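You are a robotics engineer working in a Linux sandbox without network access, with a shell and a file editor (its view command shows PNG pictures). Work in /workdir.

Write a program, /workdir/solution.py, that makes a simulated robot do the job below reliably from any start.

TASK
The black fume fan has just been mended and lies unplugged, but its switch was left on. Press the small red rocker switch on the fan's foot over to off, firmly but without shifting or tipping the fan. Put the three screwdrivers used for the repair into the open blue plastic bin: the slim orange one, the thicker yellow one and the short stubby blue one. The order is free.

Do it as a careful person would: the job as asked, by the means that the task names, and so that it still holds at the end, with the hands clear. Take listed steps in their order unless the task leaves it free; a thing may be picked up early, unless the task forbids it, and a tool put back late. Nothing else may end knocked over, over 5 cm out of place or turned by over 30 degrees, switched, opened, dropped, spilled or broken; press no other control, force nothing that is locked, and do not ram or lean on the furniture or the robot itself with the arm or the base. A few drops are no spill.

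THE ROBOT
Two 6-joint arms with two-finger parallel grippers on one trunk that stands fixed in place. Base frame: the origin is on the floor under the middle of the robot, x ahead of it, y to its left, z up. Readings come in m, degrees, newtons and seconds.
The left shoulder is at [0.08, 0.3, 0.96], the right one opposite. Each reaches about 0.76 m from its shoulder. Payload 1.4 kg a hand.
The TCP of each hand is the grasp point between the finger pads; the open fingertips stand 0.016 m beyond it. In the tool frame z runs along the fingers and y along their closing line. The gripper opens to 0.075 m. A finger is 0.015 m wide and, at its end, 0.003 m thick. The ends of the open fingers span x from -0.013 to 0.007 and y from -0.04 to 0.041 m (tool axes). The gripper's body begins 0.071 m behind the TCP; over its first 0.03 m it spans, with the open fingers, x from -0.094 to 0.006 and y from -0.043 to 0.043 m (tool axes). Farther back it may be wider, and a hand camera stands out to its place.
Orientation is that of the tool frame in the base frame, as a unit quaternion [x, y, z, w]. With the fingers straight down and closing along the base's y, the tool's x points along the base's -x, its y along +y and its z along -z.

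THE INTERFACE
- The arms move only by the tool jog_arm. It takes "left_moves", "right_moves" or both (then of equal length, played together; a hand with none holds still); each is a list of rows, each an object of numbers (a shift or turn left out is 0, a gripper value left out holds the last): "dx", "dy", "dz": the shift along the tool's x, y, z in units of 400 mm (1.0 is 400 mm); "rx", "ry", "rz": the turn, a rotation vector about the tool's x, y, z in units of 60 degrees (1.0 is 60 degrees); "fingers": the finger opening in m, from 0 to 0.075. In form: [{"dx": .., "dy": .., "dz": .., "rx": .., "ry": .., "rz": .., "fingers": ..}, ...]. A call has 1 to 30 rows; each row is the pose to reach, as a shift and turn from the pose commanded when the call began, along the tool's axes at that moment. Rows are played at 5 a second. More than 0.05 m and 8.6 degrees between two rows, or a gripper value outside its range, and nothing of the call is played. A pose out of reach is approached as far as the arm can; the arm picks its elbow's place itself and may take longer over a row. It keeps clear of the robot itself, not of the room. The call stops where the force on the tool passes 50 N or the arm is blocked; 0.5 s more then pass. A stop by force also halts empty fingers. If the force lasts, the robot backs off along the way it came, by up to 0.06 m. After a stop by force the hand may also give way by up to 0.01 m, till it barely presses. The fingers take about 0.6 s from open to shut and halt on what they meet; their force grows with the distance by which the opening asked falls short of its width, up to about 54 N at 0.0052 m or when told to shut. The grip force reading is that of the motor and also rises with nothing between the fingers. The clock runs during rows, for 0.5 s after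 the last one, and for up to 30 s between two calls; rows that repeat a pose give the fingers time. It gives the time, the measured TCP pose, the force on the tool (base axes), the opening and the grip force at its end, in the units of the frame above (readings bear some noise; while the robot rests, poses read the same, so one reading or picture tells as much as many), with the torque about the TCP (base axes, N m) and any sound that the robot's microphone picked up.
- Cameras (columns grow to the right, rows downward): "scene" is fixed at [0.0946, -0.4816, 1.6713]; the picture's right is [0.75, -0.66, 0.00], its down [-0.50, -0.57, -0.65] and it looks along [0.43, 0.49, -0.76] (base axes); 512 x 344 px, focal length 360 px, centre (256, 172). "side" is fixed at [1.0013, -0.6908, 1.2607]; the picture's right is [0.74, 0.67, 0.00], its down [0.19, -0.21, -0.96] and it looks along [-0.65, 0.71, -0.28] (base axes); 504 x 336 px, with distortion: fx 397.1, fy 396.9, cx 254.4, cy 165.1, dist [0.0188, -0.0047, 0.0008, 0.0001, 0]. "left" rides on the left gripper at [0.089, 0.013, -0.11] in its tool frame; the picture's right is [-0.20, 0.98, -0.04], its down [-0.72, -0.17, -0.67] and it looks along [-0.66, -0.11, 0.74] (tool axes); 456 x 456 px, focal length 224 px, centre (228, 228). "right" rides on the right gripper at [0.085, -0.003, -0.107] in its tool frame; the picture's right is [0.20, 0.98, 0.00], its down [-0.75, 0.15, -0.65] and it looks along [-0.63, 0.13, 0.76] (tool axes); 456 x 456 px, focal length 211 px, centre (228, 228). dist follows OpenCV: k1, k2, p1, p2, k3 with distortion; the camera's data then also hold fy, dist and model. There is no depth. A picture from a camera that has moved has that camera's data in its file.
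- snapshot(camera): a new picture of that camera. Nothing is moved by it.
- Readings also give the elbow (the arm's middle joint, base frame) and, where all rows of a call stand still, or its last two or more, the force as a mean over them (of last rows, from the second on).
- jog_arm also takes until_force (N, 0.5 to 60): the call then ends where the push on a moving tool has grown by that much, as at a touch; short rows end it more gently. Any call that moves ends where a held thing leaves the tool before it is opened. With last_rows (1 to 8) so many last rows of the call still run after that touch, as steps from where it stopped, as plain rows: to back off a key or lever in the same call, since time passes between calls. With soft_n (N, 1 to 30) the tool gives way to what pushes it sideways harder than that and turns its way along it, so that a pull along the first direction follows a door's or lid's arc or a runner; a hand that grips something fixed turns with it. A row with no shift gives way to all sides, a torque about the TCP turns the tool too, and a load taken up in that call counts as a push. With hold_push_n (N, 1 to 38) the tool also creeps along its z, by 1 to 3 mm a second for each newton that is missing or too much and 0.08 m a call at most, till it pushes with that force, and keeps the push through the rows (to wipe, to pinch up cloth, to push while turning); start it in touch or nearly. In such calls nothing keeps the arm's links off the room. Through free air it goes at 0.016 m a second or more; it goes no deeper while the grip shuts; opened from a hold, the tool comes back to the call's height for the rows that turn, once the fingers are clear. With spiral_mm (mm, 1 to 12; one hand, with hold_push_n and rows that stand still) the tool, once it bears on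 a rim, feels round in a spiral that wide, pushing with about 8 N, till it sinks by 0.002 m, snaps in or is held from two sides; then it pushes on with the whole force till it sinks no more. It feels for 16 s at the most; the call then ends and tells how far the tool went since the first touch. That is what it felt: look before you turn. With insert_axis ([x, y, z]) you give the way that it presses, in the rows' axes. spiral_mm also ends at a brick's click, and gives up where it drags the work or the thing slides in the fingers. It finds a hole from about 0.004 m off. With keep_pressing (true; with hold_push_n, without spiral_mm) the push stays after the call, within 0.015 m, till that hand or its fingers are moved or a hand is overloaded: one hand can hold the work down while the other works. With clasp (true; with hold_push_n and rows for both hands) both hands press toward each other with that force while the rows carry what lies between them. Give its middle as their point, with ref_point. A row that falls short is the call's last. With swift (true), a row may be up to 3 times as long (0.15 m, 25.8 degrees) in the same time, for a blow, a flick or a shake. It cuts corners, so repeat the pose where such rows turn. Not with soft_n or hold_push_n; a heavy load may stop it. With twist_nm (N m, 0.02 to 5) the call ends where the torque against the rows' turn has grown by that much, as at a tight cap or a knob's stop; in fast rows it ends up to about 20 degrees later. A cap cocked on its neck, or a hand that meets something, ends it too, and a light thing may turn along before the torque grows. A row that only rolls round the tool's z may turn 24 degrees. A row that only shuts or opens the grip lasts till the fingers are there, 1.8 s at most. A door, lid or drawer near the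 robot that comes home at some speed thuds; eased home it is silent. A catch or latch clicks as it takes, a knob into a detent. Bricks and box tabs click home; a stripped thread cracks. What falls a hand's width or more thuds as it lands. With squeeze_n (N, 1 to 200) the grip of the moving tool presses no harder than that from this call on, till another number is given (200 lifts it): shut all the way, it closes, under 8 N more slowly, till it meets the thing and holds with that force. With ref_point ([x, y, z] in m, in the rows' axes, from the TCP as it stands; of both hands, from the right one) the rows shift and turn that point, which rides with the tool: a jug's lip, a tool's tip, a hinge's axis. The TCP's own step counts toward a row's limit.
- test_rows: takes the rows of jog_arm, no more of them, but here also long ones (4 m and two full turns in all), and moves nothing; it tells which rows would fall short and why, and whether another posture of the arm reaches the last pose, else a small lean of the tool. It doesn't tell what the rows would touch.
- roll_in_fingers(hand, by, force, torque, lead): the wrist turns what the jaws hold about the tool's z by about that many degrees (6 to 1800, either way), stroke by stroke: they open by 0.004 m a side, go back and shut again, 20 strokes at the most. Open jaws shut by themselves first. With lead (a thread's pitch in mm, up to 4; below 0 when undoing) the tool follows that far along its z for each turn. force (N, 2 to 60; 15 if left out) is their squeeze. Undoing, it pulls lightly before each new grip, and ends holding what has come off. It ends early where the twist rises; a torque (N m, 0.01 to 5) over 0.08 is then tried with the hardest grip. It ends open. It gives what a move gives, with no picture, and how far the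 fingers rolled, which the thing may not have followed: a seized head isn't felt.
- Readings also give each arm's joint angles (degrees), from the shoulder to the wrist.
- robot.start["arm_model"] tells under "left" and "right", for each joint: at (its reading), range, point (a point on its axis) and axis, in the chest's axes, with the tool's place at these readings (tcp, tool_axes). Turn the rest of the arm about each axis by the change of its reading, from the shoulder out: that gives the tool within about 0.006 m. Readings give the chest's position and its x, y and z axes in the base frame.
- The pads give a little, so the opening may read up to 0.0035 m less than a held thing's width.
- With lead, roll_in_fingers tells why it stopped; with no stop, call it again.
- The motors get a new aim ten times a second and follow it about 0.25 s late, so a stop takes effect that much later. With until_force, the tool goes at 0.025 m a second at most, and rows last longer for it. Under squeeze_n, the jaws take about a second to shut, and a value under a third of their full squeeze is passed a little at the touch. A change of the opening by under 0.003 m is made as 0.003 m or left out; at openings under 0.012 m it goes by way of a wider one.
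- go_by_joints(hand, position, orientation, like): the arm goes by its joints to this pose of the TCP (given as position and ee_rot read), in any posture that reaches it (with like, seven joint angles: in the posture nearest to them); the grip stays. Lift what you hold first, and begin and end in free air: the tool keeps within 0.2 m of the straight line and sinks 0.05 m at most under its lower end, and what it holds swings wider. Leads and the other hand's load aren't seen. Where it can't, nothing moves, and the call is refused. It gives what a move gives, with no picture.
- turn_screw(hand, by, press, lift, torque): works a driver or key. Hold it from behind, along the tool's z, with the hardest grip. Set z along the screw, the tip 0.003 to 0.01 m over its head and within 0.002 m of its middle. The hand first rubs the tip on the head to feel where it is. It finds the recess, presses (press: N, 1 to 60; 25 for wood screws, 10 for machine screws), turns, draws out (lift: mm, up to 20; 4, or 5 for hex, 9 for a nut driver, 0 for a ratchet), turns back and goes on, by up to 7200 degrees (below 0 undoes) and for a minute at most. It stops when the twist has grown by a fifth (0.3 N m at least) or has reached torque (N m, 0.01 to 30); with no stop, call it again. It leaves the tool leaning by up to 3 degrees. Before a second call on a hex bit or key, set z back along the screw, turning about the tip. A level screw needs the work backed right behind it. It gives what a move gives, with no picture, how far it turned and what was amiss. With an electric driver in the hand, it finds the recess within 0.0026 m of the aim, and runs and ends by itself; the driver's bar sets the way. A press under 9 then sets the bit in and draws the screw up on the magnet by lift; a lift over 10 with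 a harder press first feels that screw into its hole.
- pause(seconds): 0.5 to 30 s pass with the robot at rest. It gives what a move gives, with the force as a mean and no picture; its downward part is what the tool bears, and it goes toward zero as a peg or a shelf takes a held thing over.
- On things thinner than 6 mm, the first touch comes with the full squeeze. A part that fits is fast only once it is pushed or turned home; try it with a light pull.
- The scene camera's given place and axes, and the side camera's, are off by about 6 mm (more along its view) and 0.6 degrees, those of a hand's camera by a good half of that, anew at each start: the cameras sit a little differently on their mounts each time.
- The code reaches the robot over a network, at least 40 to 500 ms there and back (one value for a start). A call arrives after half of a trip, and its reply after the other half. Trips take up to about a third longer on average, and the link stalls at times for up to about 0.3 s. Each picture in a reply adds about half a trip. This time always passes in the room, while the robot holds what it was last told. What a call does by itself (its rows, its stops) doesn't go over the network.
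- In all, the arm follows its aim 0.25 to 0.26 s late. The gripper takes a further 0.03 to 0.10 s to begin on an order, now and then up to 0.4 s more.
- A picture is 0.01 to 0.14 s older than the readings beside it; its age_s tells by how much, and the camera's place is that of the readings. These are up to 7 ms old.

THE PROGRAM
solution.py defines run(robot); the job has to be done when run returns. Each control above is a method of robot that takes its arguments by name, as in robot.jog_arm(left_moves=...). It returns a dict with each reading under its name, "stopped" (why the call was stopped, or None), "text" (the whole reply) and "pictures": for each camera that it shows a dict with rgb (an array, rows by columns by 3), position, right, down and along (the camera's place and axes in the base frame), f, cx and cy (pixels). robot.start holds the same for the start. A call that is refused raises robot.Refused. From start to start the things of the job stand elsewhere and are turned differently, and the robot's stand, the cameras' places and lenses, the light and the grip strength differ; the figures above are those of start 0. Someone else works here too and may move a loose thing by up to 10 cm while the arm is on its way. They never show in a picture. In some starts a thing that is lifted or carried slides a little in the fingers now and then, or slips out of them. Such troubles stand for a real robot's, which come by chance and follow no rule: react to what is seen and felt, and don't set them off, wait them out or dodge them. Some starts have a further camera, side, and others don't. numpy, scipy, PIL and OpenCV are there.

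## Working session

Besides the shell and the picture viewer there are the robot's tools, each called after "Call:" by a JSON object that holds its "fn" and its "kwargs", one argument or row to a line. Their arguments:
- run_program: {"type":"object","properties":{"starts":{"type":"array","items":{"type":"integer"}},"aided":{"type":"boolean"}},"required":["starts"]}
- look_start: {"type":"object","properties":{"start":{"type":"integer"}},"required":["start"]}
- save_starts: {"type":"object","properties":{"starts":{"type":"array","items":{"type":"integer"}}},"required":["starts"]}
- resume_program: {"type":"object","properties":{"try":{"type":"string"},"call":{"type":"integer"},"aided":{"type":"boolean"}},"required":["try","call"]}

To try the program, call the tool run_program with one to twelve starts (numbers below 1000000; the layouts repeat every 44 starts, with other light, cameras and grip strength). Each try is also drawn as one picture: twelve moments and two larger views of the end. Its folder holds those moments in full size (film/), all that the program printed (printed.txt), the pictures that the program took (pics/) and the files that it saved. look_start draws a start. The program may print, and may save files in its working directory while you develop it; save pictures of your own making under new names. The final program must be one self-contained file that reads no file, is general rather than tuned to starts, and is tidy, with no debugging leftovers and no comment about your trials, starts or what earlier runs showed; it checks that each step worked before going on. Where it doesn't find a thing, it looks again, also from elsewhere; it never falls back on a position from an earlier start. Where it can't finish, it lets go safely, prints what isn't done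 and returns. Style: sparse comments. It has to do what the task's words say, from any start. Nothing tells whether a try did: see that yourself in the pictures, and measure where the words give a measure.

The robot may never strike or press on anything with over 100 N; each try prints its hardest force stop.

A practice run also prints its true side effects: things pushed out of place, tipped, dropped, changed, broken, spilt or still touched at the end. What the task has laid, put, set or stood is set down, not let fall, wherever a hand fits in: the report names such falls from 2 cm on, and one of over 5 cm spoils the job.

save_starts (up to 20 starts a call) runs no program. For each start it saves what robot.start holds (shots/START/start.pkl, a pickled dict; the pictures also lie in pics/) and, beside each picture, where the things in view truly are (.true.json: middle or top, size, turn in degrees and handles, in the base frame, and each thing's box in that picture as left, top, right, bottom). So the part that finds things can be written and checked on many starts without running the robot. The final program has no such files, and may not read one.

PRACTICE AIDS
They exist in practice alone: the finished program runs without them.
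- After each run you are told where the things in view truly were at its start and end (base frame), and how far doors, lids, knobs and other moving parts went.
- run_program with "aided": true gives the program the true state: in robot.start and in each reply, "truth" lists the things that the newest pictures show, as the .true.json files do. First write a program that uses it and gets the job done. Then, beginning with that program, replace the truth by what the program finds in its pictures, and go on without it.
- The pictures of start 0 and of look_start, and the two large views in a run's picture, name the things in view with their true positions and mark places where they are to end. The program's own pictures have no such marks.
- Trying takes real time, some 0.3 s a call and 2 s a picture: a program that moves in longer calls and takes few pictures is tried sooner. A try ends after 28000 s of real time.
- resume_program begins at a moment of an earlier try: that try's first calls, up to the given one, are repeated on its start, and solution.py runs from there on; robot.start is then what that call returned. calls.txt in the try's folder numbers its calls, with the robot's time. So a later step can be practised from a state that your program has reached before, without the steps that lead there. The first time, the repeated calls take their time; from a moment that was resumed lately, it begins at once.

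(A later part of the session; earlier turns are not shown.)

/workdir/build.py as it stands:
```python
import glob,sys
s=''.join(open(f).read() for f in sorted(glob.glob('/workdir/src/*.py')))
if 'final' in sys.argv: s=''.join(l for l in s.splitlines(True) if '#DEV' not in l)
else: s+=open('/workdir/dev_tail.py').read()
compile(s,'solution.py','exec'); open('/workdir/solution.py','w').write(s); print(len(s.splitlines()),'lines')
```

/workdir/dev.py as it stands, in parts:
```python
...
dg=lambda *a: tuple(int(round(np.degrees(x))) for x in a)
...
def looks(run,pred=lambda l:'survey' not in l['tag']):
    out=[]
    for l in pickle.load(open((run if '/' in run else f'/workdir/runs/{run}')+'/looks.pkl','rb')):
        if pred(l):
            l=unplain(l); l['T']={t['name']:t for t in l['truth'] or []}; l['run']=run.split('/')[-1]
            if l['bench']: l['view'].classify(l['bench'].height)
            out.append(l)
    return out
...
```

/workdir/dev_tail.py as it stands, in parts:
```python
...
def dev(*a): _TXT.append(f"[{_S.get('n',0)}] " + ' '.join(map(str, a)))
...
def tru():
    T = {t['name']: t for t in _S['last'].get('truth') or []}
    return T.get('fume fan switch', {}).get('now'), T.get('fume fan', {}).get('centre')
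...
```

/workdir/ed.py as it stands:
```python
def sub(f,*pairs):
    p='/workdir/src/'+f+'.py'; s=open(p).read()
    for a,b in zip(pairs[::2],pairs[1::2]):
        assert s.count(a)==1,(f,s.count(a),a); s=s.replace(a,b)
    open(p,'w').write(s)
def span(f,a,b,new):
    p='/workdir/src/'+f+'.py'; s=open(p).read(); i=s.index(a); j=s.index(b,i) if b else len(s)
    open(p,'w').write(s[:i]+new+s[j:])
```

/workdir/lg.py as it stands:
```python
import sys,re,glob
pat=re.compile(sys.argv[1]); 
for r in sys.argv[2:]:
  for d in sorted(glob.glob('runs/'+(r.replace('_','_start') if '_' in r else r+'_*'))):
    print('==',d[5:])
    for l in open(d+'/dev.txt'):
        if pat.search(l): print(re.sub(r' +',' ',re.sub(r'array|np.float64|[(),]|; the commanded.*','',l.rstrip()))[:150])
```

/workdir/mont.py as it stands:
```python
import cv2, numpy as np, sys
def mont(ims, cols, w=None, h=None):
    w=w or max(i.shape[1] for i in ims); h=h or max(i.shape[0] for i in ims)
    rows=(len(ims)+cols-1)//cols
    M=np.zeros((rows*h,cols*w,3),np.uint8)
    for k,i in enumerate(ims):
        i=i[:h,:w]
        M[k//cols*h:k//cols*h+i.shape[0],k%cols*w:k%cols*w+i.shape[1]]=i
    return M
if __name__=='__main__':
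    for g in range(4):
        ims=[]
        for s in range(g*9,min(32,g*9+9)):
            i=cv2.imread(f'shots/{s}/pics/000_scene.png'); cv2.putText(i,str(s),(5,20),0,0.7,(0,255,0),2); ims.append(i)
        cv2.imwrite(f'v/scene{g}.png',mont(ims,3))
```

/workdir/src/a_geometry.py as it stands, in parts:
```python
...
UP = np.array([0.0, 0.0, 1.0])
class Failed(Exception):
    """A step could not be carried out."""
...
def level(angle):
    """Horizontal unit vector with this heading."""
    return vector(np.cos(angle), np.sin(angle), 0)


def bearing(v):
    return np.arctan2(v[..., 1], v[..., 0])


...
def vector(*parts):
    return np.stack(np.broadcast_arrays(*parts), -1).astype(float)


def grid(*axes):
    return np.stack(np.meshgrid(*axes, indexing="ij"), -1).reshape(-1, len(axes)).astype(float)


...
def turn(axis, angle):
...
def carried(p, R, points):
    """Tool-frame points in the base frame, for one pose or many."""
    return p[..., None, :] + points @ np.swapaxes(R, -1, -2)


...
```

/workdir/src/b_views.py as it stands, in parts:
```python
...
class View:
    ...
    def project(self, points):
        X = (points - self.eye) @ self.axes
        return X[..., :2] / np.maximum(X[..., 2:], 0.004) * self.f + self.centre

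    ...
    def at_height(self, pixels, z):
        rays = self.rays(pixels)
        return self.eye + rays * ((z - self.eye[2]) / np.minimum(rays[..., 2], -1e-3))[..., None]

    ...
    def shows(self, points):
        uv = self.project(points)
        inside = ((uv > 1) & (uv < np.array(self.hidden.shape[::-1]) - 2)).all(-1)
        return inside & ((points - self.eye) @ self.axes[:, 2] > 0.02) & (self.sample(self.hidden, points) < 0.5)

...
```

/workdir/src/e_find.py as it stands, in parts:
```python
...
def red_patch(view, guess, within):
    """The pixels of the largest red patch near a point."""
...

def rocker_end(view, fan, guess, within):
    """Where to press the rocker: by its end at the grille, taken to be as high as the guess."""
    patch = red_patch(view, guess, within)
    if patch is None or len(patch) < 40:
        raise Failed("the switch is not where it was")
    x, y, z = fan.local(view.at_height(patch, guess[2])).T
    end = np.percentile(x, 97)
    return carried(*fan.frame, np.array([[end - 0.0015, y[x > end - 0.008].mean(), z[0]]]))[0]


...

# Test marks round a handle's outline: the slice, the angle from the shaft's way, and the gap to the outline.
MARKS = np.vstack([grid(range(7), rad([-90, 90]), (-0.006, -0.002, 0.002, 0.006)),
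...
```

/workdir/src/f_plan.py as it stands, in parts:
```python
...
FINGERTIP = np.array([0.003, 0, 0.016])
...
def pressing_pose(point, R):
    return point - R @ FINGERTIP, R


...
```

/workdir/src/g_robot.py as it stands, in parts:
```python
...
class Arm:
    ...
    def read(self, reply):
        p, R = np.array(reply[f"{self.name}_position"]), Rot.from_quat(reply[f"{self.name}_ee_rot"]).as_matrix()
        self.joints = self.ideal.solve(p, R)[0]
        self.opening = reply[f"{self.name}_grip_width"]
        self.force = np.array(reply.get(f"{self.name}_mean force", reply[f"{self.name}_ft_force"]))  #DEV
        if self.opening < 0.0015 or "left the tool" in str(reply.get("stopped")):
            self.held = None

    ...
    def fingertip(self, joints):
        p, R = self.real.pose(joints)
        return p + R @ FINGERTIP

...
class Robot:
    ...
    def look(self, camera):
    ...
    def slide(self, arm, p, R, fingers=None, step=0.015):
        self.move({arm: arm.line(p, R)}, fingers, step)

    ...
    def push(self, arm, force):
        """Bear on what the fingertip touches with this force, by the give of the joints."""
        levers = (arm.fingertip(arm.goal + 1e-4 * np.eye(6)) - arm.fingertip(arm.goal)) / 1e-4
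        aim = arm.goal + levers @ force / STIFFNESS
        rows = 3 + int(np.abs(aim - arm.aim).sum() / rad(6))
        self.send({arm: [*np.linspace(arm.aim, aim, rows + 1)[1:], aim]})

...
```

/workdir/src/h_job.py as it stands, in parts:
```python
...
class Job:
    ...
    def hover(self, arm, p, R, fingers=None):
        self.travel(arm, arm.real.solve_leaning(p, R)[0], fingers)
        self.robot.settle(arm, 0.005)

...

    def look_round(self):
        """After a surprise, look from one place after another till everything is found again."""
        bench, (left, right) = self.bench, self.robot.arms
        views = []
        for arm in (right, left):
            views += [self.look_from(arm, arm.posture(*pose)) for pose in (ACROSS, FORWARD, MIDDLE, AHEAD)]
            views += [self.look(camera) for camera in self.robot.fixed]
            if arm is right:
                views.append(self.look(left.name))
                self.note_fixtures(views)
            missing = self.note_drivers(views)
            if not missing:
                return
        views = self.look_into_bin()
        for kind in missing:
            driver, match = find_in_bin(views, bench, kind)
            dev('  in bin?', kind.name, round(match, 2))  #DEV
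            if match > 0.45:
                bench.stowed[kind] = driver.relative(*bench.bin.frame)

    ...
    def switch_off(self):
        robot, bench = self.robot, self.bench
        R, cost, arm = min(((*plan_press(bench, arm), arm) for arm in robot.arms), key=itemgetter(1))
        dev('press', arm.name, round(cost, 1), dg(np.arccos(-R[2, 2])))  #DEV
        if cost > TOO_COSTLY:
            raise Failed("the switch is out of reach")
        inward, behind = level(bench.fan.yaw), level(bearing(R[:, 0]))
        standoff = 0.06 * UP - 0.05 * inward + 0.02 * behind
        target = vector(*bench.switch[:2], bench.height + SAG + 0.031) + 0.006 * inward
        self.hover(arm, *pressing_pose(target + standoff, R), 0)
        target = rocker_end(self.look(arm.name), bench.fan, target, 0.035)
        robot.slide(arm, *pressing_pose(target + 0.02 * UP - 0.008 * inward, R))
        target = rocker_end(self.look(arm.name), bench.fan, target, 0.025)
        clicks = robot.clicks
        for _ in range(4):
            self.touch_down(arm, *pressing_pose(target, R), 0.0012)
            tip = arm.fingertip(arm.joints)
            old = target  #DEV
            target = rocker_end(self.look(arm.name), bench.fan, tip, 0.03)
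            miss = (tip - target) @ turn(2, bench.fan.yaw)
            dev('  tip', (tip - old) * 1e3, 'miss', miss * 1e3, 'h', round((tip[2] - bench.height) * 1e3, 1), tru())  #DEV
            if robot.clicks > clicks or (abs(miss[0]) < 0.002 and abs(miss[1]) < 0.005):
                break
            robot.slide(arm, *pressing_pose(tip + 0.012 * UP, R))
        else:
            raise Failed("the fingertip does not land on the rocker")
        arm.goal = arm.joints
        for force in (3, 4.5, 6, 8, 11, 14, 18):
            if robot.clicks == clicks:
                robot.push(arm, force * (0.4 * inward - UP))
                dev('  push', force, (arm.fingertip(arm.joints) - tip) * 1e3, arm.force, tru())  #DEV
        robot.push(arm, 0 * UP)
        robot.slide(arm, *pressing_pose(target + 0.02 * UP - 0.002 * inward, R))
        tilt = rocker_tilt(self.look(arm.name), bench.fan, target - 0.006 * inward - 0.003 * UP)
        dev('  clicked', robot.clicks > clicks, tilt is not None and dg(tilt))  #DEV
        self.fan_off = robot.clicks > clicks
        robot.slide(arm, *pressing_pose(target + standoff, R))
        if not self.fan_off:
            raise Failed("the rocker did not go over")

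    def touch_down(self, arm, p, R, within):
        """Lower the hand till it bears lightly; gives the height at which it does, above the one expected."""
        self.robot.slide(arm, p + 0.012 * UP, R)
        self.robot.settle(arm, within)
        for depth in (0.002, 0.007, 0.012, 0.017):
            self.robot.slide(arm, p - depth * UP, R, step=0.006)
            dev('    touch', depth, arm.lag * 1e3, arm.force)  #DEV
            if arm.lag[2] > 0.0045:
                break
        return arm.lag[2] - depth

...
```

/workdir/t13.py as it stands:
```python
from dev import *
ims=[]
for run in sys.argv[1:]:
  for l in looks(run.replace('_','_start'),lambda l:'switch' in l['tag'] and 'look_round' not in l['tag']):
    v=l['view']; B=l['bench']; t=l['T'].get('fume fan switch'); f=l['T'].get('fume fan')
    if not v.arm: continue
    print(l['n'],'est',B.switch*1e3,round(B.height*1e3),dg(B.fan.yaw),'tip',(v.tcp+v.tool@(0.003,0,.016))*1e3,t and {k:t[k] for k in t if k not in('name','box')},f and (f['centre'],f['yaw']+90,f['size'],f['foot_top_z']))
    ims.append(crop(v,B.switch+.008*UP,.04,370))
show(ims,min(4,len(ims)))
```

Call:
{"fn": "run_program", "kwargs": {
  "starts": [16,11,3,9],
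  "aided": true
}}

```text
start 16: the program ran to its end; ended at 182 s after 115 calls; force stops 0; side effects: none; picture: runs/018_start16/film.png
truly, at the start (base frame, m): fume fan switch middle [0.605, 0.163, 0.873], turned to 12.0 degrees (shut -12.0, open 12.0); fume fan middle [0.638, 0.216, 0.921], turned -89.0 degrees; flat screwdriver middle [0.656, 0.0, 0.853], turned 169.0 degrees; knob bin middle [0.551, -0.341, 0.906], turned -107.0 degrees; stubby screwdriver middle [0.515, 0.117, 0.862], turned -165.0 degrees; cross-head screwdriver middle [0.693, -0.068, 0.86], turned 2.0 degrees; barrel knob middle [0.468, -0.352, 0.857], turned -13.0 degrees; skirted knob middle [0.482, -0.324, 0.857], turned -60.0 degrees; dome knob middle [0.5, -0.285, 0.86], turned -107.0 degrees; dome knob middle [0.511, -0.365, 0.86], turned 128.0 degrees; barrel knob middle [0.528, -0.335, 0.857], turned 81.0 degrees; skirted knob middle [0.536, -0.299, 0.857], turned 34.0 degrees; fan rotor middle [0.638, 0.216, 0.928], turned to 0.0 degrees (shut 0.0, open 360.0); skirted knob middle [0.556, -0.381, 0.857], turned -91.0 degrees; barrel knob middle [0.57, -0.311, 0.857], turned 175.0 degrees; fume fan cord middle [0.662, 0.312, 0.879]
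truly, at the end (base frame, m): fume fan switch middle [0.605, 0.163, 0.873], turned to 11.9 degrees (shut -12.0, open 12.0); fume fan middle [0.638, 0.216, 0.921], turned -89.0 degrees; flat screwdriver middle [0.656, 0.0, 0.853], turned 169.0 degrees; knob bin middle [0.551, -0.341, 0.906], turned -107.0 degrees; stubby screwdriver middle [0.515, 0.117, 0.862], turned -165.0 degrees; cross-head screwdriver middle [0.693, -0.068, 0.86], turned 2.0 degrees; barrel knob middle [0.468, -0.352, 0.857], turned -13.0 degrees; skirted knob middle [0.482, -0.324, 0.857], turned -60.0 degrees; dome knob middle [0.5, -0.285, 0.86], turned -107.0 degrees; dome knob middle [0.511, -0.365, 0.86], turned 128.0 degrees; barrel knob middle [0.528, -0.335, 0.857], turned 81.0 degrees; skirted knob middle [0.536, -0.299, 0.857], turned 34.0 degrees; skirted knob middle [0.556, -0.381, 0.857], turned -91.0 degrees; dome knob middle [0.569, -0.344, 0.86], turned -138.0 degrees; barrel knob middle [0.57, -0.311, 0.857], turned 175.0 degrees; fan rotor middle [0.638, 0.216, 0.928], turned to -0.0 degrees (shut 0.0, open 360.0)
truly, parts that move: fume fan switch turns from -12 (shut) to 12 (open) degrees: 12 at the start, 11.1 to 12 on the way, 11.9 at the end; fan rotor turns from 0 (shut) to 360 (open) degrees: 0 at the start, 0 to 0 on the way, -0 at the end

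start 11: the program ran to its end; ended at 64 s after 39 calls; force stops 0; side effects: none; picture: runs/018_start11/film.png
truly, at the start (base frame, m): fume fan switch middle [0.573, 0.146, 0.783], turned to 12.0 degrees (shut -12.0, open 12.0); fume fan middle [0.607, 0.191, 0.831], turned -88.0 degrees; flat screwdriver middle [0.787, 0.003, 0.763], turned 10.0 degrees; knob bin middle [0.58, -0.38, 0.811], turned -3.0 degrees; stubby screwdriver middle [0.512, 0.052, 0.771], turned 33.0 degrees; cross-head screwdriver middle [0.634, -0.096, 0.767], turned 2.0 degrees; barrel knob middle [0.547, -0.368, 0.766], turned -81.0 degrees; skirted knob middle [0.544, -0.403, 0.766], turned 138.0 degrees; dome knob middle [0.579, -0.362, 0.769], turned -34.0 degrees; dome knob middle [0.539, -0.44, 0.769], turned -3.0 degrees; barrel knob middle [0.58, -0.402, 0.766], turned -175.0 degrees; fan rotor middle [0.607, 0.191, 0.838], turned to 0.0 degrees (shut 0.0, open 360.0); fume fan plug middle [0.622, 0.315, 0.777], turned -89.0 degrees; dome knob middle [0.612, -0.412, 0.769], turned -128.0 degrees; fume fan cord middle [0.653, 0.247, 0.799]; black test lead middle [0.75, -0.154, 0.784]
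truly, at the end (base frame, m): fume fan switch middle [0.574, 0.146, 0.783], turned to -12.0 degrees (shut -12.0, open 12.0); fume fan middle [0.607, 0.191, 0.831], turned -88.0 degrees; flat screwdriver middle [0.787, 0.003, 0.763], turned 10.0 degrees; knob bin middle [0.58, -0.38, 0.811], turned -3.0 degrees; stubby screwdriver middle [0.512, 0.052, 0.771], turned 33.0 degrees; cross-head screwdriver middle [0.634, -0.096, 0.767], turned 2.0 degrees; barrel knob middle [0.547, -0.368, 0.766], turned -81.0 degrees; skirted knob middle [0.544, -0.403, 0.766], turned 138.0 degrees; dome knob middle [0.539, -0.44, 0.769], turned -3.0 degrees; dome knob middle [0.579, -0.362, 0.769], turned -34.0 degrees; barrel knob middle [0.58, -0.402, 0.766], turned -175.0 degrees
truly, parts that move: fume fan switch turns from -12 (shut) to 12 (open) degrees: 12 at the start, -12 to 12 on the way, -12 at the end; fan rotor turns from 0 (shut) to 360 (open) degrees: 0 at the start, 0 to 0 on the way, 0 at the end

start 3: the program ran to its end; ended at 67 s after 44 calls; force stops 0; side effects: none; picture: runs/018_start3/film.png
truly, at the start (base frame, m): fume fan switch middle [0.564, 0.163, 0.824], turned to 12.0 degrees (shut -12.0, open 12.0); fume fan middle [0.606, 0.204, 0.87], turned -101.0 degrees; flat screwdriver middle [0.734, 0.055, 0.805], turned 58.0 degrees; knob bin middle [0.548, -0.244, 0.856], turned -179.0 degrees; stubby screwdriver middle [0.51, -0.003, 0.813], turned 112.0 degrees; cross-head screwdriver middle [0.673, -0.08, 0.812], turned 0.0 degrees; barrel knob middle [0.514, -0.174, 0.808], turned -85.0 degrees; skirted knob middle [0.543, -0.178, 0.809], turned -132.0 degrees; fan rotor middle [0.606, 0.204, 0.876], turned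 to 0.0 degrees (shut 0.0, open 360.0); dome knob middle [0.584, -0.183, 0.811], turned -179.0 degrees; fume fan cord middle [0.649, 0.298, 0.822]; fume fan plug middle [0.654, 0.336, 0.816], turned -88.0 degrees; roll of copper tape middle [0.766, 0.198, 0.823], turned -90.0 degrees; black test lead middle [0.779, -0.11, 0.831]; red test lead middle [0.81, -0.175, 0.841]
truly, at the end (base frame, m): fume fan switch middle [0.565, 0.163, 0.824], turned to -12.0 degrees (shut -12.0, open 12.0); fume fan middle [0.606, 0.204, 0.87], turned -101.0 degrees; flat screwdriver middle [0.734, 0.055, 0.805], turned 58.0 degrees; knob bin middle [0.548, -0.244, 0.856], turned -179.0 degrees; stubby screwdriver middle [0.51, -0.003, 0.813], turned 112.0 degrees; cross-head screwdriver middle [0.673, -0.08, 0.812], turned 0.0 degrees; dome knob middle [0.55, -0.261, 0.811], turned 150.0 degrees; barrel knob middle [0.514, -0.174, 0.808], turned -85.0 degrees; barrel knob middle [0.546, -0.222, 0.808], turned 9.0 degrees; fan rotor middle [0.606, 0.204, 0.876], turned to -0.0 degrees (shut 0.0, open 360.0); barrel knob middle [0.581, -0.253, 0.808], turned 103.0 degrees; skirted knob middle [0.543, -0.178, 0.809], turned -132.0 degrees; skirted knob middle [0.582, -0.219, 0.809], turned -38.0 degrees
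truly, parts that move: fume fan switch turns from -12 (shut) to 12 (open) degrees: 12 at the start, -12 to 12 on the way, -12 at the end; fan rotor turns from 0 (shut) to 360 (open) degrees: 0 at the start, 0 to 0 on the way, -0 at the end

start 9: the program ran to its end; ended at 74 s after 37 calls; force stops 0; side effects: none; picture: runs/018_start9/film.png
truly, at the start (base frame, m): fume fan middle [0.58, 0.203, 0.835], turned -94.0 degrees; flat screwdriver middle [0.572, -0.037, 0.771], turned -71.0 degrees; knob bin middle [0.638, -0.344, 0.821], turned -156.0 degrees; stubby screwdriver middle [0.649, 0.021, 0.78], turned 176.0 degrees; cross-head screwdriver middle [0.708, -0.075, 0.777], turned 6.0 degrees; fan rotor middle [0.579, 0.203, 0.841], turned to 0.0 degrees (shut 0.0, open 360.0); barrel knob middle [0.578, -0.29, 0.774], turned -62.0 degrees; dome knob middle [0.596, -0.329, 0.777], turned 79.0 degrees; skirted knob middle [0.606, -0.282, 0.775], turned -109.0 degrees; fume fan plug middle [0.627, 0.353, 0.784], turned -63.0 degrees; fume fan cord middle [0.633, 0.263, 0.791]; barrel knob middle [0.627, -0.324, 0.774], turned 32.0 degrees; dome knob middle [0.645, -0.271, 0.777], turned -156.0 degrees; dome knob middle [0.647, -0.36, 0.777], turned 173.0 degrees; skirted knob middle [0.658, -0.307, 0.775], turned -15.0 degrees; barrel knob middle [0.671, -0.34, 0.774], turned 126.0 degrees
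truly, at the end (base frame, m): fume fan switch middle [0.544, 0.159, 0.789], turned to -12.0 degrees (shut -12.0, open 12.0); fume fan middle [0.58, 0.203, 0.835], turned -94.0 degrees; flat screwdriver middle [0.572, -0.037, 0.771], turned -71.0 degrees; knob bin middle [0.638, -0.344, 0.821], turned -156.0 degrees; stubby screwdriver middle [0.649, 0.021, 0.78], turned 176.0 degrees; cross-head screwdriver middle [0.708, -0.075, 0.777], turned 6.0 degrees; fan rotor middle [0.579, 0.203, 0.841], turned to -0.0 degrees (shut 0.0, open 360.0)
truly, parts that move: fan rotor turns from 0 (shut) to 360 (open) degrees: 0 at the start, 0 to 0 on the way, -0 at the end; fume fan switch turns from -12 (shut) to 12 (open) degrees: 12 at the start, -12 to 12 on the way, -12 at the end
```

```bash
cd /workdir && export OMP_NUM_THREADS=1; python lg.py 'tip|push|click|FAIL' 018 | cut -c1-150; python t13.py 018_16 018_3 | cut -c1-90
```

```text
== 018_start11
[29] tip [-0. 0. -5.9] miss [-3.7 1.8 0. ] h 28.1 11.1 [0.607 0.191 0.831]
[33] !! heard click
[34] tip [ 1.7 -0.6 -1.5] miss [ 4.2 -3.2 0. ] h 26.6 -12.0 [0.607 0.191 0.831]
[37] clicked True -8
== 018_start16
[31] tip [-0.7 -0.6 -6.1] miss [-5. -1.7 0. ] h 27.9 12.0 [0.638 0.216 0.921]
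[37] tip [0.8 0.2 0.7] miss [ 4.1 -1.3 0. ] h 28.7 11.5 [0.638 0.216 0.921]
[45] tip [ 0.2 -0.4 -0.5] miss [-2.6 -2.1 0. ] h 28.2 11.8 [0.638 0.216 0.921]
[51] tip [ 1.7 -1.4 0.6] miss [ 4.6 -0.6 0. ] h 28.7 11.6 [0.638 0.216 0.921]
[52] FAILED the fingertip does not land on the rocker
[76] tip [-0.5 -0.4 -6. ] miss [-4.5 -1.9 0. ] h 28.0 11.7 [0.638 0.216 0.921]
[83] tip [ 1.5 -1.1 0.6] miss [ 4.3 -1.7 0. ] h 28.6 11.4 [0.638 0.216 0.921]
[91] tip [ 0.1 -0.8 -0.4] miss [-1.4 -2.6 0. ] h 28.2 11.8 [0.638 0.216 0.921]
[92] push 3 [-0.4 -1. -0.3] [ 0.7 -1.1 3.7] 11.7 [0.638 0.216 0.921]
[93] push 4.5 [-0.4 -0.8 -0.8] [-4. 1.8 3.1] 11.8 [0.638 0.216 0.921]
[94] push 6 [-0.6 -0.9 -1.4] [-2.6 1.6 4.9] 11.7 [0.638 0.216 0.921]
[95] push 8 [-0.4 -0.9 -1.9] [ 0. -0.8 8.7] 11.6 [0.638 0.216 0.921]
[96] push 11 [-0.9 -0.8 -2.9] [-4.5 1.1 8.8] 11.4 [0.638 0.216 0.921]
[97] push 14 [-0.9 -1. -3.9] [-4.5 -0.2 13.1] 11.3 [0.638 0.216 0.921]
[98] push 18 [-1.2 -1. -5.2] [-8.8 0.6 15.6] 11.1 [0.638 0.216 0.921]
[101] clicked False 10
[102] FAILED the rocker did not go over
== 018_start3
[29] tip [-0.5 -0.6 -0.6] miss [-0.1 -5.2 0. ] h 33.4 10.7 [0.606 0.204 0.87]
[35] tip [ 0. -0.2 -0.2] miss [ 1.1 -2.2 0. ] h 33.2 9.9 [0.606 0.204 0.87]
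[36] push 3 [-0.6 -1.2 -0.1] [0.3 0.1 2.9] 9.4 [0.606 0.204 0.87]
[37] push 4.5 [-0.5 -0.9 -0.6] [-1. 0.8 4.6] 7.6 [0.606 0.204 0.87]
[38] push 6 [-0.5 -0.9 -0.9] [ 0.9 -1. 4.5] 6.8 [0.606 0.204 0.87]
[39] !! heard click
[39] push 8 [ 0.7 -2.4 -3.2] [-1.5 0.7 5. ] -12.0 [0.606 0.204 0.87]
[42] clicked True -8
== 018_start9
[31] !! heard click
[32] tip [ 3.4 -1.4 -9.9] miss [ 0.3 -3.7 0. ] h 24.1 -12.0 [0.58 0.203 0.835]
[35] clicked True -14
22 est [599.9 161.8 868.8] 841 (0,) tip [556.6 180.7 936.3] {'centre': [0.605, 0.163, 0.87
24 est [599.9 161.8 868.8] 841 (0,) tip [597.1 163.6 896.6] {'centre': [0.605, 0.163, 0.87
31 est [599.9 161.8 868.8] 841 (0,) tip [604.2 163.2 869.4] {'centre': [0.605, 0.163, 0.87
37 est [599.9 161.8 868.8] 841 (0,) tip [610.  165.1 870.2] {'centre': [0.605, 0.163, 0.87
45 est [599.9 161.8 868.8] 841 (0,) tip [606.  166.  869.7] {'centre': [0.605, 0.163, 0.87
51 est [599.9 161.8 868.8] 841 (0,) tip [610.3 166.7 870.2] {'centre': [0.605, 0.163, 0.87
68 est [599.9 161.8 868.8] 841 (0,) tip [555.8 179.5 937.4] {'centre': [0.605, 0.163, 0.87
70 est [599.9 161.8 868.8] 841 (0,) tip [596.1 163.3 896.8] {'centre': [0.605, 0.163, 0.87
76 est [599.9 161.8 868.8] 841 (0,) tip [604.8 164.3 869.5] {'centre': [0.605, 0.163, 0.87
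83 est [599.9 161.8 868.8] 841 (0,) tip [610.7 165.1 870.1] {'centre': [0.605, 0.163, 0.87
91 est [599.9 161.8 868.8] 841 (0,) tip [606.6 165.9 869.7] {'centre': [0.605, 0.163, 0.87
101 est [599.9 161.8 868.8] 841 (0,) tip [605.4 168.4 883.2] {'centre': [0.605, 0.163, 0.8
22 est [565.6 166.9 819. ] 791 (-10,) tip [525.9 195.3 886.1] {'centre': [0.564, 0.163, 0.
24 est [565.6 166.9 819. ] 791 (-10,) tip [562.1 166.  845.9] {'centre': [0.564, 0.163, 0.
29 est [565.6 166.9 819. ] 791 (-10,) tip [570.2 164.3 824.9] {'centre': [0.564, 0.163, 0.
35 est [565.6 166.9 819. ] 791 (-10,) tip [571.3 169.2 824.7] {'centre': [0.564, 0.163, 0.
42 est [565.6 166.9 819. ] 791 (-10,) tip [566.3 172.2 840.3] {'centre': [0.565, 0.163, 0.
```

View /workdir/v/a.png

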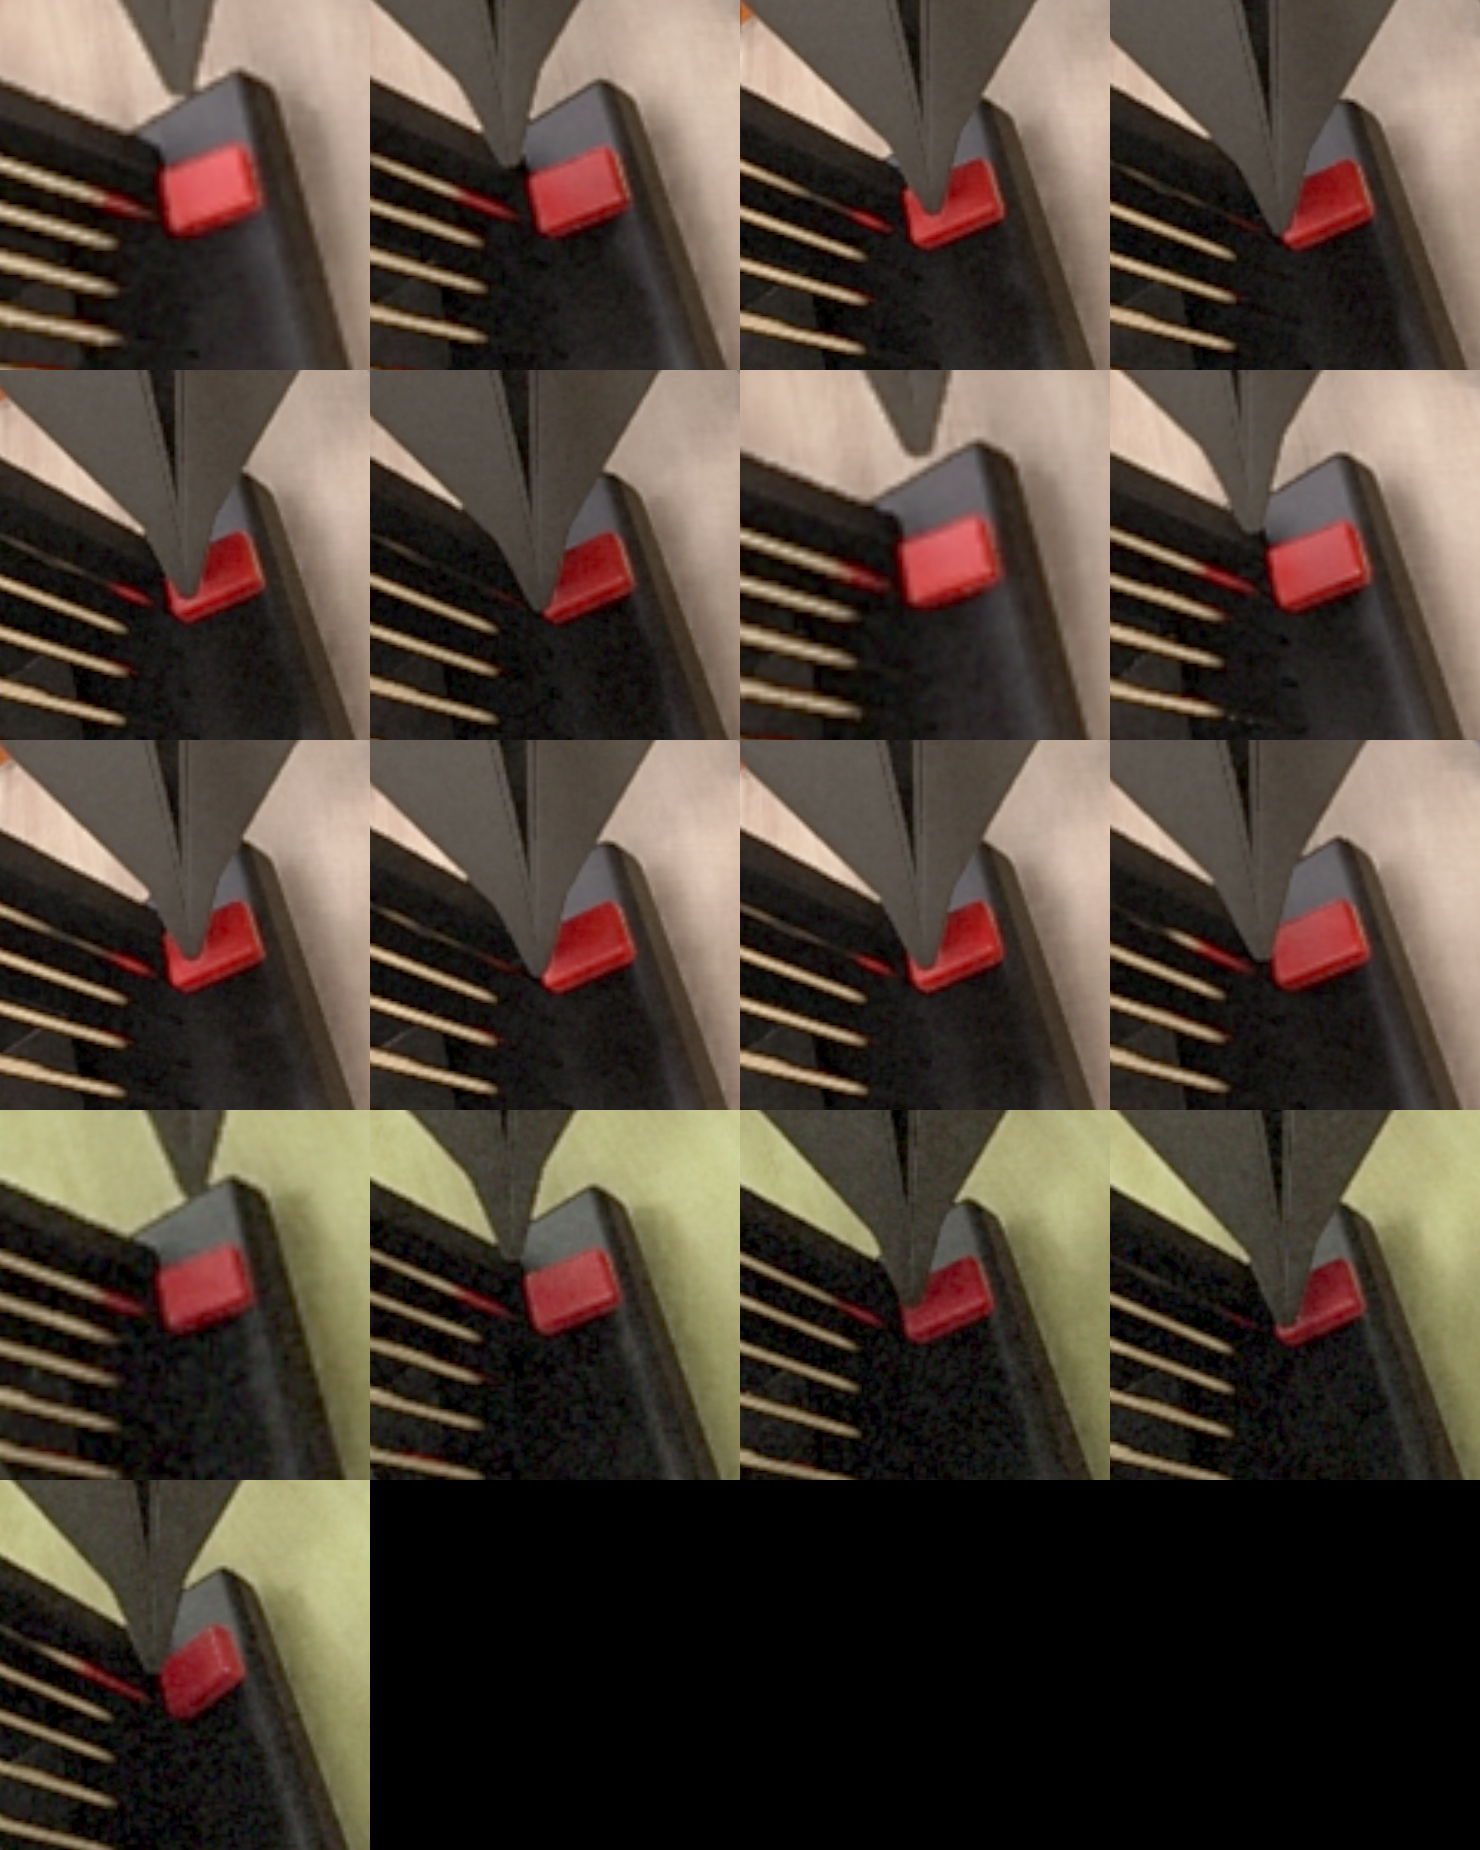

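```bash
cd /workdir && export OMP_NUM_THREADS=1; cat > t21.py <<'E'
from dev import *
def fit(view, fan, guess, within, size, free):
    patch = red_patch(view, guess, within)
    ways = level(np.arange(24) * np.pi / 12)[:, :2].T
    reach = (patch @ ways).max(0) - 1.5
    def corners(x): return carried(guess + vector(x[0], x[1], 0), turn(2, fan.yaw) @ turn(1, -x[2]), grid((-.5,.5),(-.5,.5),(-1,0)) * x[3:])
    def misfit(x):
        c = corners(x); extent = view.project(c) @ ways; err = extent.max(0) - reach
        return np.r_[np.where(view.shows(c)[extent.argmax(0)], err, np.minimum(err, 0)), (x[3:]-size)/free]
    x0=np.r_[(view.at_height(patch.mean(0), guess[2])-guess)[:2],0,size]
    r=least_squares(misfit,x0,x_scale=[.001,.001,.1,.001,.001,.001]); return r.x,corners(r.x),np.sqrt(2*r.cost/24)
ims=[]
for run in sys.argv[1:]:
  for l in looks(run.replace('_','_start'),lambda l:'switch' in l['tag'] and 'look_round' not in l['tag']):
    v=l['view']; B=l['bench']; t=l['T'].get('fume fan switch')
    g=vector(*B.switch[:2],B.height+.030)
    x,c,e=fit(v,B.fan,g,.03,np.array([.018,.012,.003]),.01)
    x2,c2,e2=fit(v,B.fan,g,.03,np.array([.018,.012,.003]),np.array([.0007,.0005,.0001]))
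    print(run,l['n'],t['now'],dg(x[2]),x[3:]*1e3,round(e,2),'|',dg(x2[2]),x2[3:]*1e3,round(e2,2),x2[:2]*1e3,(v.tcp+v.tool@FINGERTIP-g-vector(*x2[:2],0))@turn(2,B.fan.yaw)*1e3)
E
python t21.py 018_16 018_3 018_11 018_9 017_11
```

```text
018_16 22 12.0 (14,) [16.8 10.3  2.8] 0.22 | (10,) [17.1 11.3  3. ] 0.58 [-1.8 -0.5] [-41.4  19.8  64.8]
018_16 24 12.0 (13,) [17.3 10.8  3. ] 0.22 | (17,) [17.3 11.6  3. ] 0.42 [-1.1 -0.9] [-1.6  2.8 25.1]
018_16 31 12.0 (10,) [18.3 12.   3.1] 0.05 | (11,) [18.1 12.   3. ] 0.07 [-1.6  2.3] [ 6.  -1.  -2.1]
018_16 37 11.5 (10,) [18.7 10.1  4.6] 0.13 | (10,) [18. 12.  3.] 0.19 [-1.4  2.5] [11.4  0.7 -1.3]
018_16 45 11.8 (7,) [18. 12.  3.] 0.1 | (7,) [18. 12.  3.] 0.1 [-1.2  3. ] [ 7.4  1.1 -1.8]
018_16 51 11.6 (11,) [18.2 10.9  3.5] 0.09 | (11,) [18. 12.  3.] 0.11 [-1.3  3.2] [11.8  1.6 -1.3]
018_16 68 11.9 (11,) [16.8 10.6  3.3] 0.1 | (9,) [17.2 11.5  3. ] 0.45 [-1.2 -0.2] [-42.7  18.2  65.9]
018_16 70 11.9 (10,) [17.7 10.4  4.1] 0.18 | (11,) [17.5 11.5  3. ] 0.4 [-1.1  0.4] [-2.7  1.  25.3]
018_16 76 11.7 (9,) [18.4 12.   3.1] 0.09 | (10,) [18.1 12.   3. ] 0.11 [-1.3  2.7] [ 6.2 -0.3 -2. ]
018_16 83 11.4 (11,) [18.5 10.2  4.9] 0.15 | (4,) [18.  11.8  3. ] 0.25 [-1.3  4.2] [12.1 -1.1 -1.4]
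018_16 91 11.8 (9,) [18.2 12.   3. ] 0.14 | (9,) [18.1 12.   3. ] 0.14 [-1.5  2.9] [ 8.2  1.2 -1.8]
018_16 101 11.9 (17,) [18.3  8.5  7.4] 0.26 | (21,) [17.6 11.6  3. ] 0.45 [-0.7  2. ] [ 6.2  4.5 11.7]
018_3 22 12.0 (13,) [16.4  9.3  3.2] 0.2 | (9,) [16.6 11.   3. ] 0.84 [-1.5 -3.7] [-43.4  24.7  64.6]
018_3 24 12.0 (12,) [16.9  9.8  3.2] 0.25 | (17,) [16.9 11.3  3. ] 0.65 [-1.3 -3.9] [-2.7  2.5 24.4]
018_3 29 10.7 (14,) [17.4  9.9  3.8] 0.22 | (15,) [17.6 12.   3. ] 0.26 [-1.2 -2.3] [5.7 0.8 3.4]
018_3 35 9.9 (-1,) [18.2 12.   3.1] 0.11 | (0,) [18. 12.  3.] 0.11 [-0.5 -0.6] [5.6 4.  3.2]
018_3 42 -12.0 (-7,) [16.2 10.   3.8] 0.21 | (-4,) [16.5 11.2  3. ] 0.7 [ 0.3 -2.2] [-1.   7.5 18.8]
018_11 22 12.0 (12,) [16.4  8.7  2.5] 0.2 | (7,) [16.4 10.6  3. ] 1.04 [ 2.1 -2. ] [-47.   20.2  64.8]
018_11 24 12.0 (14,) [16.8  8.6  2.5] 0.23 | (12,) [16.4 10.2  3. ] 1.15 [ 3.  -0.1] [-3.1  1.  24.9]
018_11 29 11.1 (7,) [18. 12.  3.] 0.13 | (4,) [18. 12.  3.] 0.13 [ 3.4 -0.3] [ 5.7  2.9 -1.9]
018_11 34 -12.0 (-9,) [17.   8.6  3.6] 0.12 | (-14,) [18. 12.  3.] 0.04 [ 3.1 -0.4] [11.4  0.6 -3.4]
018_11 37 -12.0 (0,) [16.3 10.4  2.6] 0.3 | (-4,) [16.9 11.7  3. ] 0.58 [ 4.5 -3.3] [ 1.8  6.7 11.8]
018_9 22 12.0 (4,) [14.8  7.4  5.2] 0.26 | (4,) [15.8 10.5  3. ] 1.26 [-9.   0.6] [-36.1  20.3  62.9]
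018_9 24 12.0 (16,) [14.9  8.9  2.2] 0.2 | (9,) [15.3 10.4  3. ] 1.31 [-8.7  1. ] [-3.4  2.3 24.8]
018_9 32 -12.0 (-7,) [18. 12.  3.] 0.11 | (-7,) [18. 12.  3.] 0.11 [-7.2  3.5] [ 7.6 -1.1 -5.9]
018_9 35 -12.0 (-7,) [14.9  9.2  2. ] 0.17 | (-6,) [15.4 10.6  3. ] 1.22 [-6.2  2.7] [ 4.2  2.2 12.3]
017_11 22 12.0 (16,) [16.9  8.1  2.7] 0.22 | (14,) [16.5 10.5  3. ] 1.1 [ 2. -4.] [-46.4  22.6  64.5]
017_11 24 12.0 (16,) [17.6  8.6  3.9] 0.28 | (16,) [17.  10.6  3. ] 0.9 [ 2.8 -2.2] [-4.3 -0.5 24.4]
017_11 29 11.0 (10,) [18. 12.  3.] 0.13 | (12,) [18. 12.  3.] 0.13 [ 3.2 -3.6] [3.6 4.7 0.8]
017_11 37 10.5 (12,) [18.3  9.2  3.8] 0.09 | (12,) [18.  11.3  3. ] 0.51 [ 3. -2.] [7.8 0.5 1.7]
017_11 44 11.1 (13,) [18.3 12.   3. ] 0.12 | (14,) [18.1 12.   3. ] 0.13 [ 2.7 -3.9] [5.2 5.1 1.3]
```

```bash
cd /workdir && python - <<'E'
from ed import sub, span
span('e_find','def rocker_end(','# Test marks round','''def fit_rocker(view, fan, guess, size=None):
    """The middle of the rocker's top, taken to be as high as the guess, its tilt (above 0: on) and its size."""
    patch = red_patch(view, guess, 0.033)
    if patch is None or len(patch) < 40:
        raise Failed("the switch is not where it was")
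    usual, leeway = ((0.0165, 0.0095, 0.003), (0.005, 0.003, 0.0005)) if size is None else (size, 0.0002)
    ways = level(np.arange(24) * np.pi / 12)[:, :2].T
    seen = (patch @ ways).max(0) - 1.5

    def misfit(x):
        corners = carried(vector(*x[:2], guess[2]), turn(2, fan.yaw) @ turn(1, -x[2]),
                          grid((-0.5, 0.5), (-0.5, 0.5), (-1, 0)) * x[3:])
        extent = view.project(corners) @ ways
        excess = extent.max(0) - seen
        return np.r_[excess * ((excess < 0) | view.shows(corners)[extent.argmax(0)]), (x[3:] - usual) / leeway]

    start = np.r_[view.at_height(patch.mean(0), guess[2])[:2], 0, usual]
    x = least_squares(misfit, start, x_scale=(1, 1, 100, 1, 1, 1)).x
    return vector(*x[:2], guess[2]), x[2], x[3:]


''')
span('h_job',"        inward, behind = level(bench.fan.yaw)",'    def touch_down(','''        inward, behind = level(bench.fan.yaw), level(bearing(R[:, 0]))
        standoff = 0.05 * UP - 0.04 * inward + 0.005 * behind
        rocker = vector(*bench.switch[:2], bench.height + 0.031)
        self.hover(arm, *pressing_pose(rocker + standoff, R), 0)
        rocker, tilt, size = fit_rocker(self.look(arm.name), bench.fan, rocker)
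        dev('  rocker', dg(tilt), size * 1e3, tru())  #DEV
        robot.slide(arm, *pressing_pose(rocker + 0.02 * UP - 0.002 * inward, R))
        rocker = fit_rocker(self.look(arm.name), bench.fan, rocker, size)[0]
        clicks, end = robot.clicks, (size[0] / 2 + 0.0015) * inward
        for _ in range(4):
            self.touch_down(arm, *pressing_pose(rocker + end, R), 0.0012)
            tip = arm.fingertip(arm.joints)
            old = rocker + end  #DEV
            rocker = fit_rocker(self.look(arm.name), bench.fan, tip - end, size)[0]
            miss = (tip - rocker - end) @ turn(2, bench.fan.yaw)
            dev('  tip', (tip - old) * 1e3, 'miss', miss * 1e3, 'h', round((tip[2] - bench.height) * 1e3, 1), tru())  #DEV
            if robot.clicks > clicks or (abs(miss[0]) < 0.002 and abs(miss[1]) < 0.005):
                break
            robot.slide(arm, *pressing_pose(tip + 0.012 * UP, R))
        else:
            raise Failed("the fingertip does not land on the rocker")
        arm.goal = arm.joints
        for force in (3, 4.5, 6, 8, 11, 14, 18, 23, 28, 34, 40):
            if robot.clicks == clicks:
                robot.push(arm, force * (0.4 * inward - UP))
                dev('  push', force, (arm.fingertip(arm.joints) - tip) * 1e3, arm.force, tru())  #DEV
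        self.look(arm.name)  #DEV
        robot.push(arm, 0 * UP)
        robot.slide(arm, *pressing_pose(tip + 0.02 * UP - 0.003 * inward, R))
        robot.slide(arm, *pressing_pose(rocker + standoff, R))
        tilt = fit_rocker(self.look(arm.name), bench.fan, rocker, size)[1]
        dev('  clicked', robot.clicks > clicks, dg(tilt), tru())  #DEV
        self.fan_off = robot.clicks > clicks
        if not self.fan_off:
            raise Failed("the rocker did not go over")

''')
s=open('dev_tail.py').read().replace("> 70","> 40"); open('dev_tail.py','w').write(s)
E
python build.py
```

```text
1774 lines
```

Call:
{"fn": "run_program", "kwargs": {
  "starts": [16],
  "aided": true
}}

```text
start 16: the program ran to its end; ended at 74 s after 44 calls; force stops 0; side effects: none; picture: runs/019_start16/film.png
truly, at the start (base frame, m): fume fan switch middle [0.605, 0.163, 0.873], turned to 12.0 degrees (shut -12.0, open 12.0); fume fan middle [0.638, 0.216, 0.921], turned -89.0 degrees; flat screwdriver middle [0.656, 0.0, 0.853], turned 169.0 degrees; knob bin middle [0.551, -0.341, 0.906], turned -107.0 degrees; stubby screwdriver middle [0.515, 0.117, 0.862], turned -165.0 degrees; cross-head screwdriver middle [0.693, -0.068, 0.86], turned 2.0 degrees; barrel knob middle [0.468, -0.352, 0.857], turned -13.0 degrees; skirted knob middle [0.482, -0.324, 0.857], turned -60.0 degrees; dome knob middle [0.5, -0.285, 0.86], turned -107.0 degrees; dome knob middle [0.511, -0.365, 0.86], turned 128.0 degrees; barrel knob middle [0.528, -0.335, 0.857], turned 81.0 degrees; skirted knob middle [0.536, -0.299, 0.857], turned 34.0 degrees; fan rotor middle [0.638, 0.216, 0.928], turned to 0.0 degrees (shut 0.0, open 360.0); skirted knob middle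 [0.556, -0.381, 0.857], turned -91.0 degrees; barrel knob middle [0.57, -0.311, 0.857], turned 175.0 degrees; fume fan cord middle [0.662, 0.312, 0.879]
truly, at the end (base frame, m): fume fan switch middle [0.605, 0.163, 0.873], turned to -12.0 degrees (shut -12.0, open 12.0); fume fan middle [0.638, 0.216, 0.921], turned -89.0 degrees; flat screwdriver middle [0.656, 0.0, 0.853], turned 169.0 degrees; knob bin middle [0.551, -0.341, 0.906], turned -107.0 degrees; stubby screwdriver middle [0.539, 0.07, 0.858], turned -172.0 degrees; cross-head screwdriver middle [0.693, -0.068, 0.86], turned 2.0 degrees; barrel knob middle [0.468, -0.352, 0.857], turned -13.0 degrees; skirted knob middle [0.482, -0.324, 0.857], turned -60.0 degrees; dome knob middle [0.5, -0.285, 0.86], turned -107.0 degrees; dome knob middle [0.511, -0.365, 0.86], turned 128.0 degrees; barrel knob middle [0.528, -0.335, 0.857], turned 81.0 degrees; skirted knob middle [0.536, -0.299, 0.857], turned 34.0 degrees; skirted knob middle [0.556, -0.381, 0.857], turned -91.0 degrees; dome knob middle [0.569, -0.344, 0.86], turned -138.0 degrees; barrel knob middle [0.57, -0.311, 0.857], turned 175.0 degrees; fan rotor middle [0.638, 0.216, 0.928], turned to -0.0 degrees (shut 0.0, open 360.0)
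truly, parts that move: fume fan switch turns from -12 (shut) to 12 (open) degrees: 12 at the start, -12 to 12 on the way, -12 at the end; fan rotor turns from 0 (shut) to 360 (open) degrees: 0 at the start, 0 to 0 on the way, -0 at the end
```

```bash
cd /workdir && export OMP_NUM_THREADS=1; python lg.py 'tip|push|click|FAIL|rocker|!!' 019 | cut -c1-150; python t13.py 019_16 | cut -c1-70
```

```text
== 019_start16
[22] rocker 9 [16.9 10.4 3. ] 12.0 [0.638 0.216 0.921]
[31] tip [ 0.1 -1.1 -2.1] miss [ 0. -0.8 0. ] h 28.9 11.7 [0.638 0.216 0.921]
[32] push 3 [-0.2 -0.5 -0.6] [-0.7 0. 2.2] 11.8 [0.638 0.216 0.921]
[33] push 4.5 [-0.1 -0.5 -1.1] [-2.6 -0.2 5.1] 11.7 [0.638 0.216 0.921]
[34] push 6 [-0.2 -0.6 -1.5] [-2.7 0.7 6.7] 11.6 [0.638 0.216 0.921]
[35] push 8 [-0.5 -0.3 -2.2] [-3.9 0.6 6.9] 11.3 [0.638 0.216 0.921]
[36] push 11 [-0.6 -0.7 -2.9] [-2. -0.2 11.4] 11.2 [0.638 0.216 0.921]
[37] push 14 [-0.7 -0.7 -4.1] [-3.4 -0.6 12.9] 10.9 [0.638 0.216 0.921]
[38] !! heard click
[38] push 18 [ 4.6 -1.6 -9.2] [-1.7 0.3 12.9] -12.0 [0.638 0.216 0.921]
[43] clicked True -11 -12.0 [0.638 0.216 0.921]
22 est [599.1 163.5 867.1] 840 (1,) tip [559.7 166.4 921.8] {'centre':
24 est [599.1 163.5 867.1] 840 (1,) tip [593.4 164.3 891.6] {'centre':
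31 est [599.1 163.5 867.1] 840 (1,) tip [607.5 164.9 868.9] {'centre':
39 est [599.1 163.5 867.1] 840 (1,) tip [612.1 163.3 859.8] {'centre':
43 est [599.1 163.5 867.1] 840 (1,) tip [556.3 169.4 915.4] {'centre':
```

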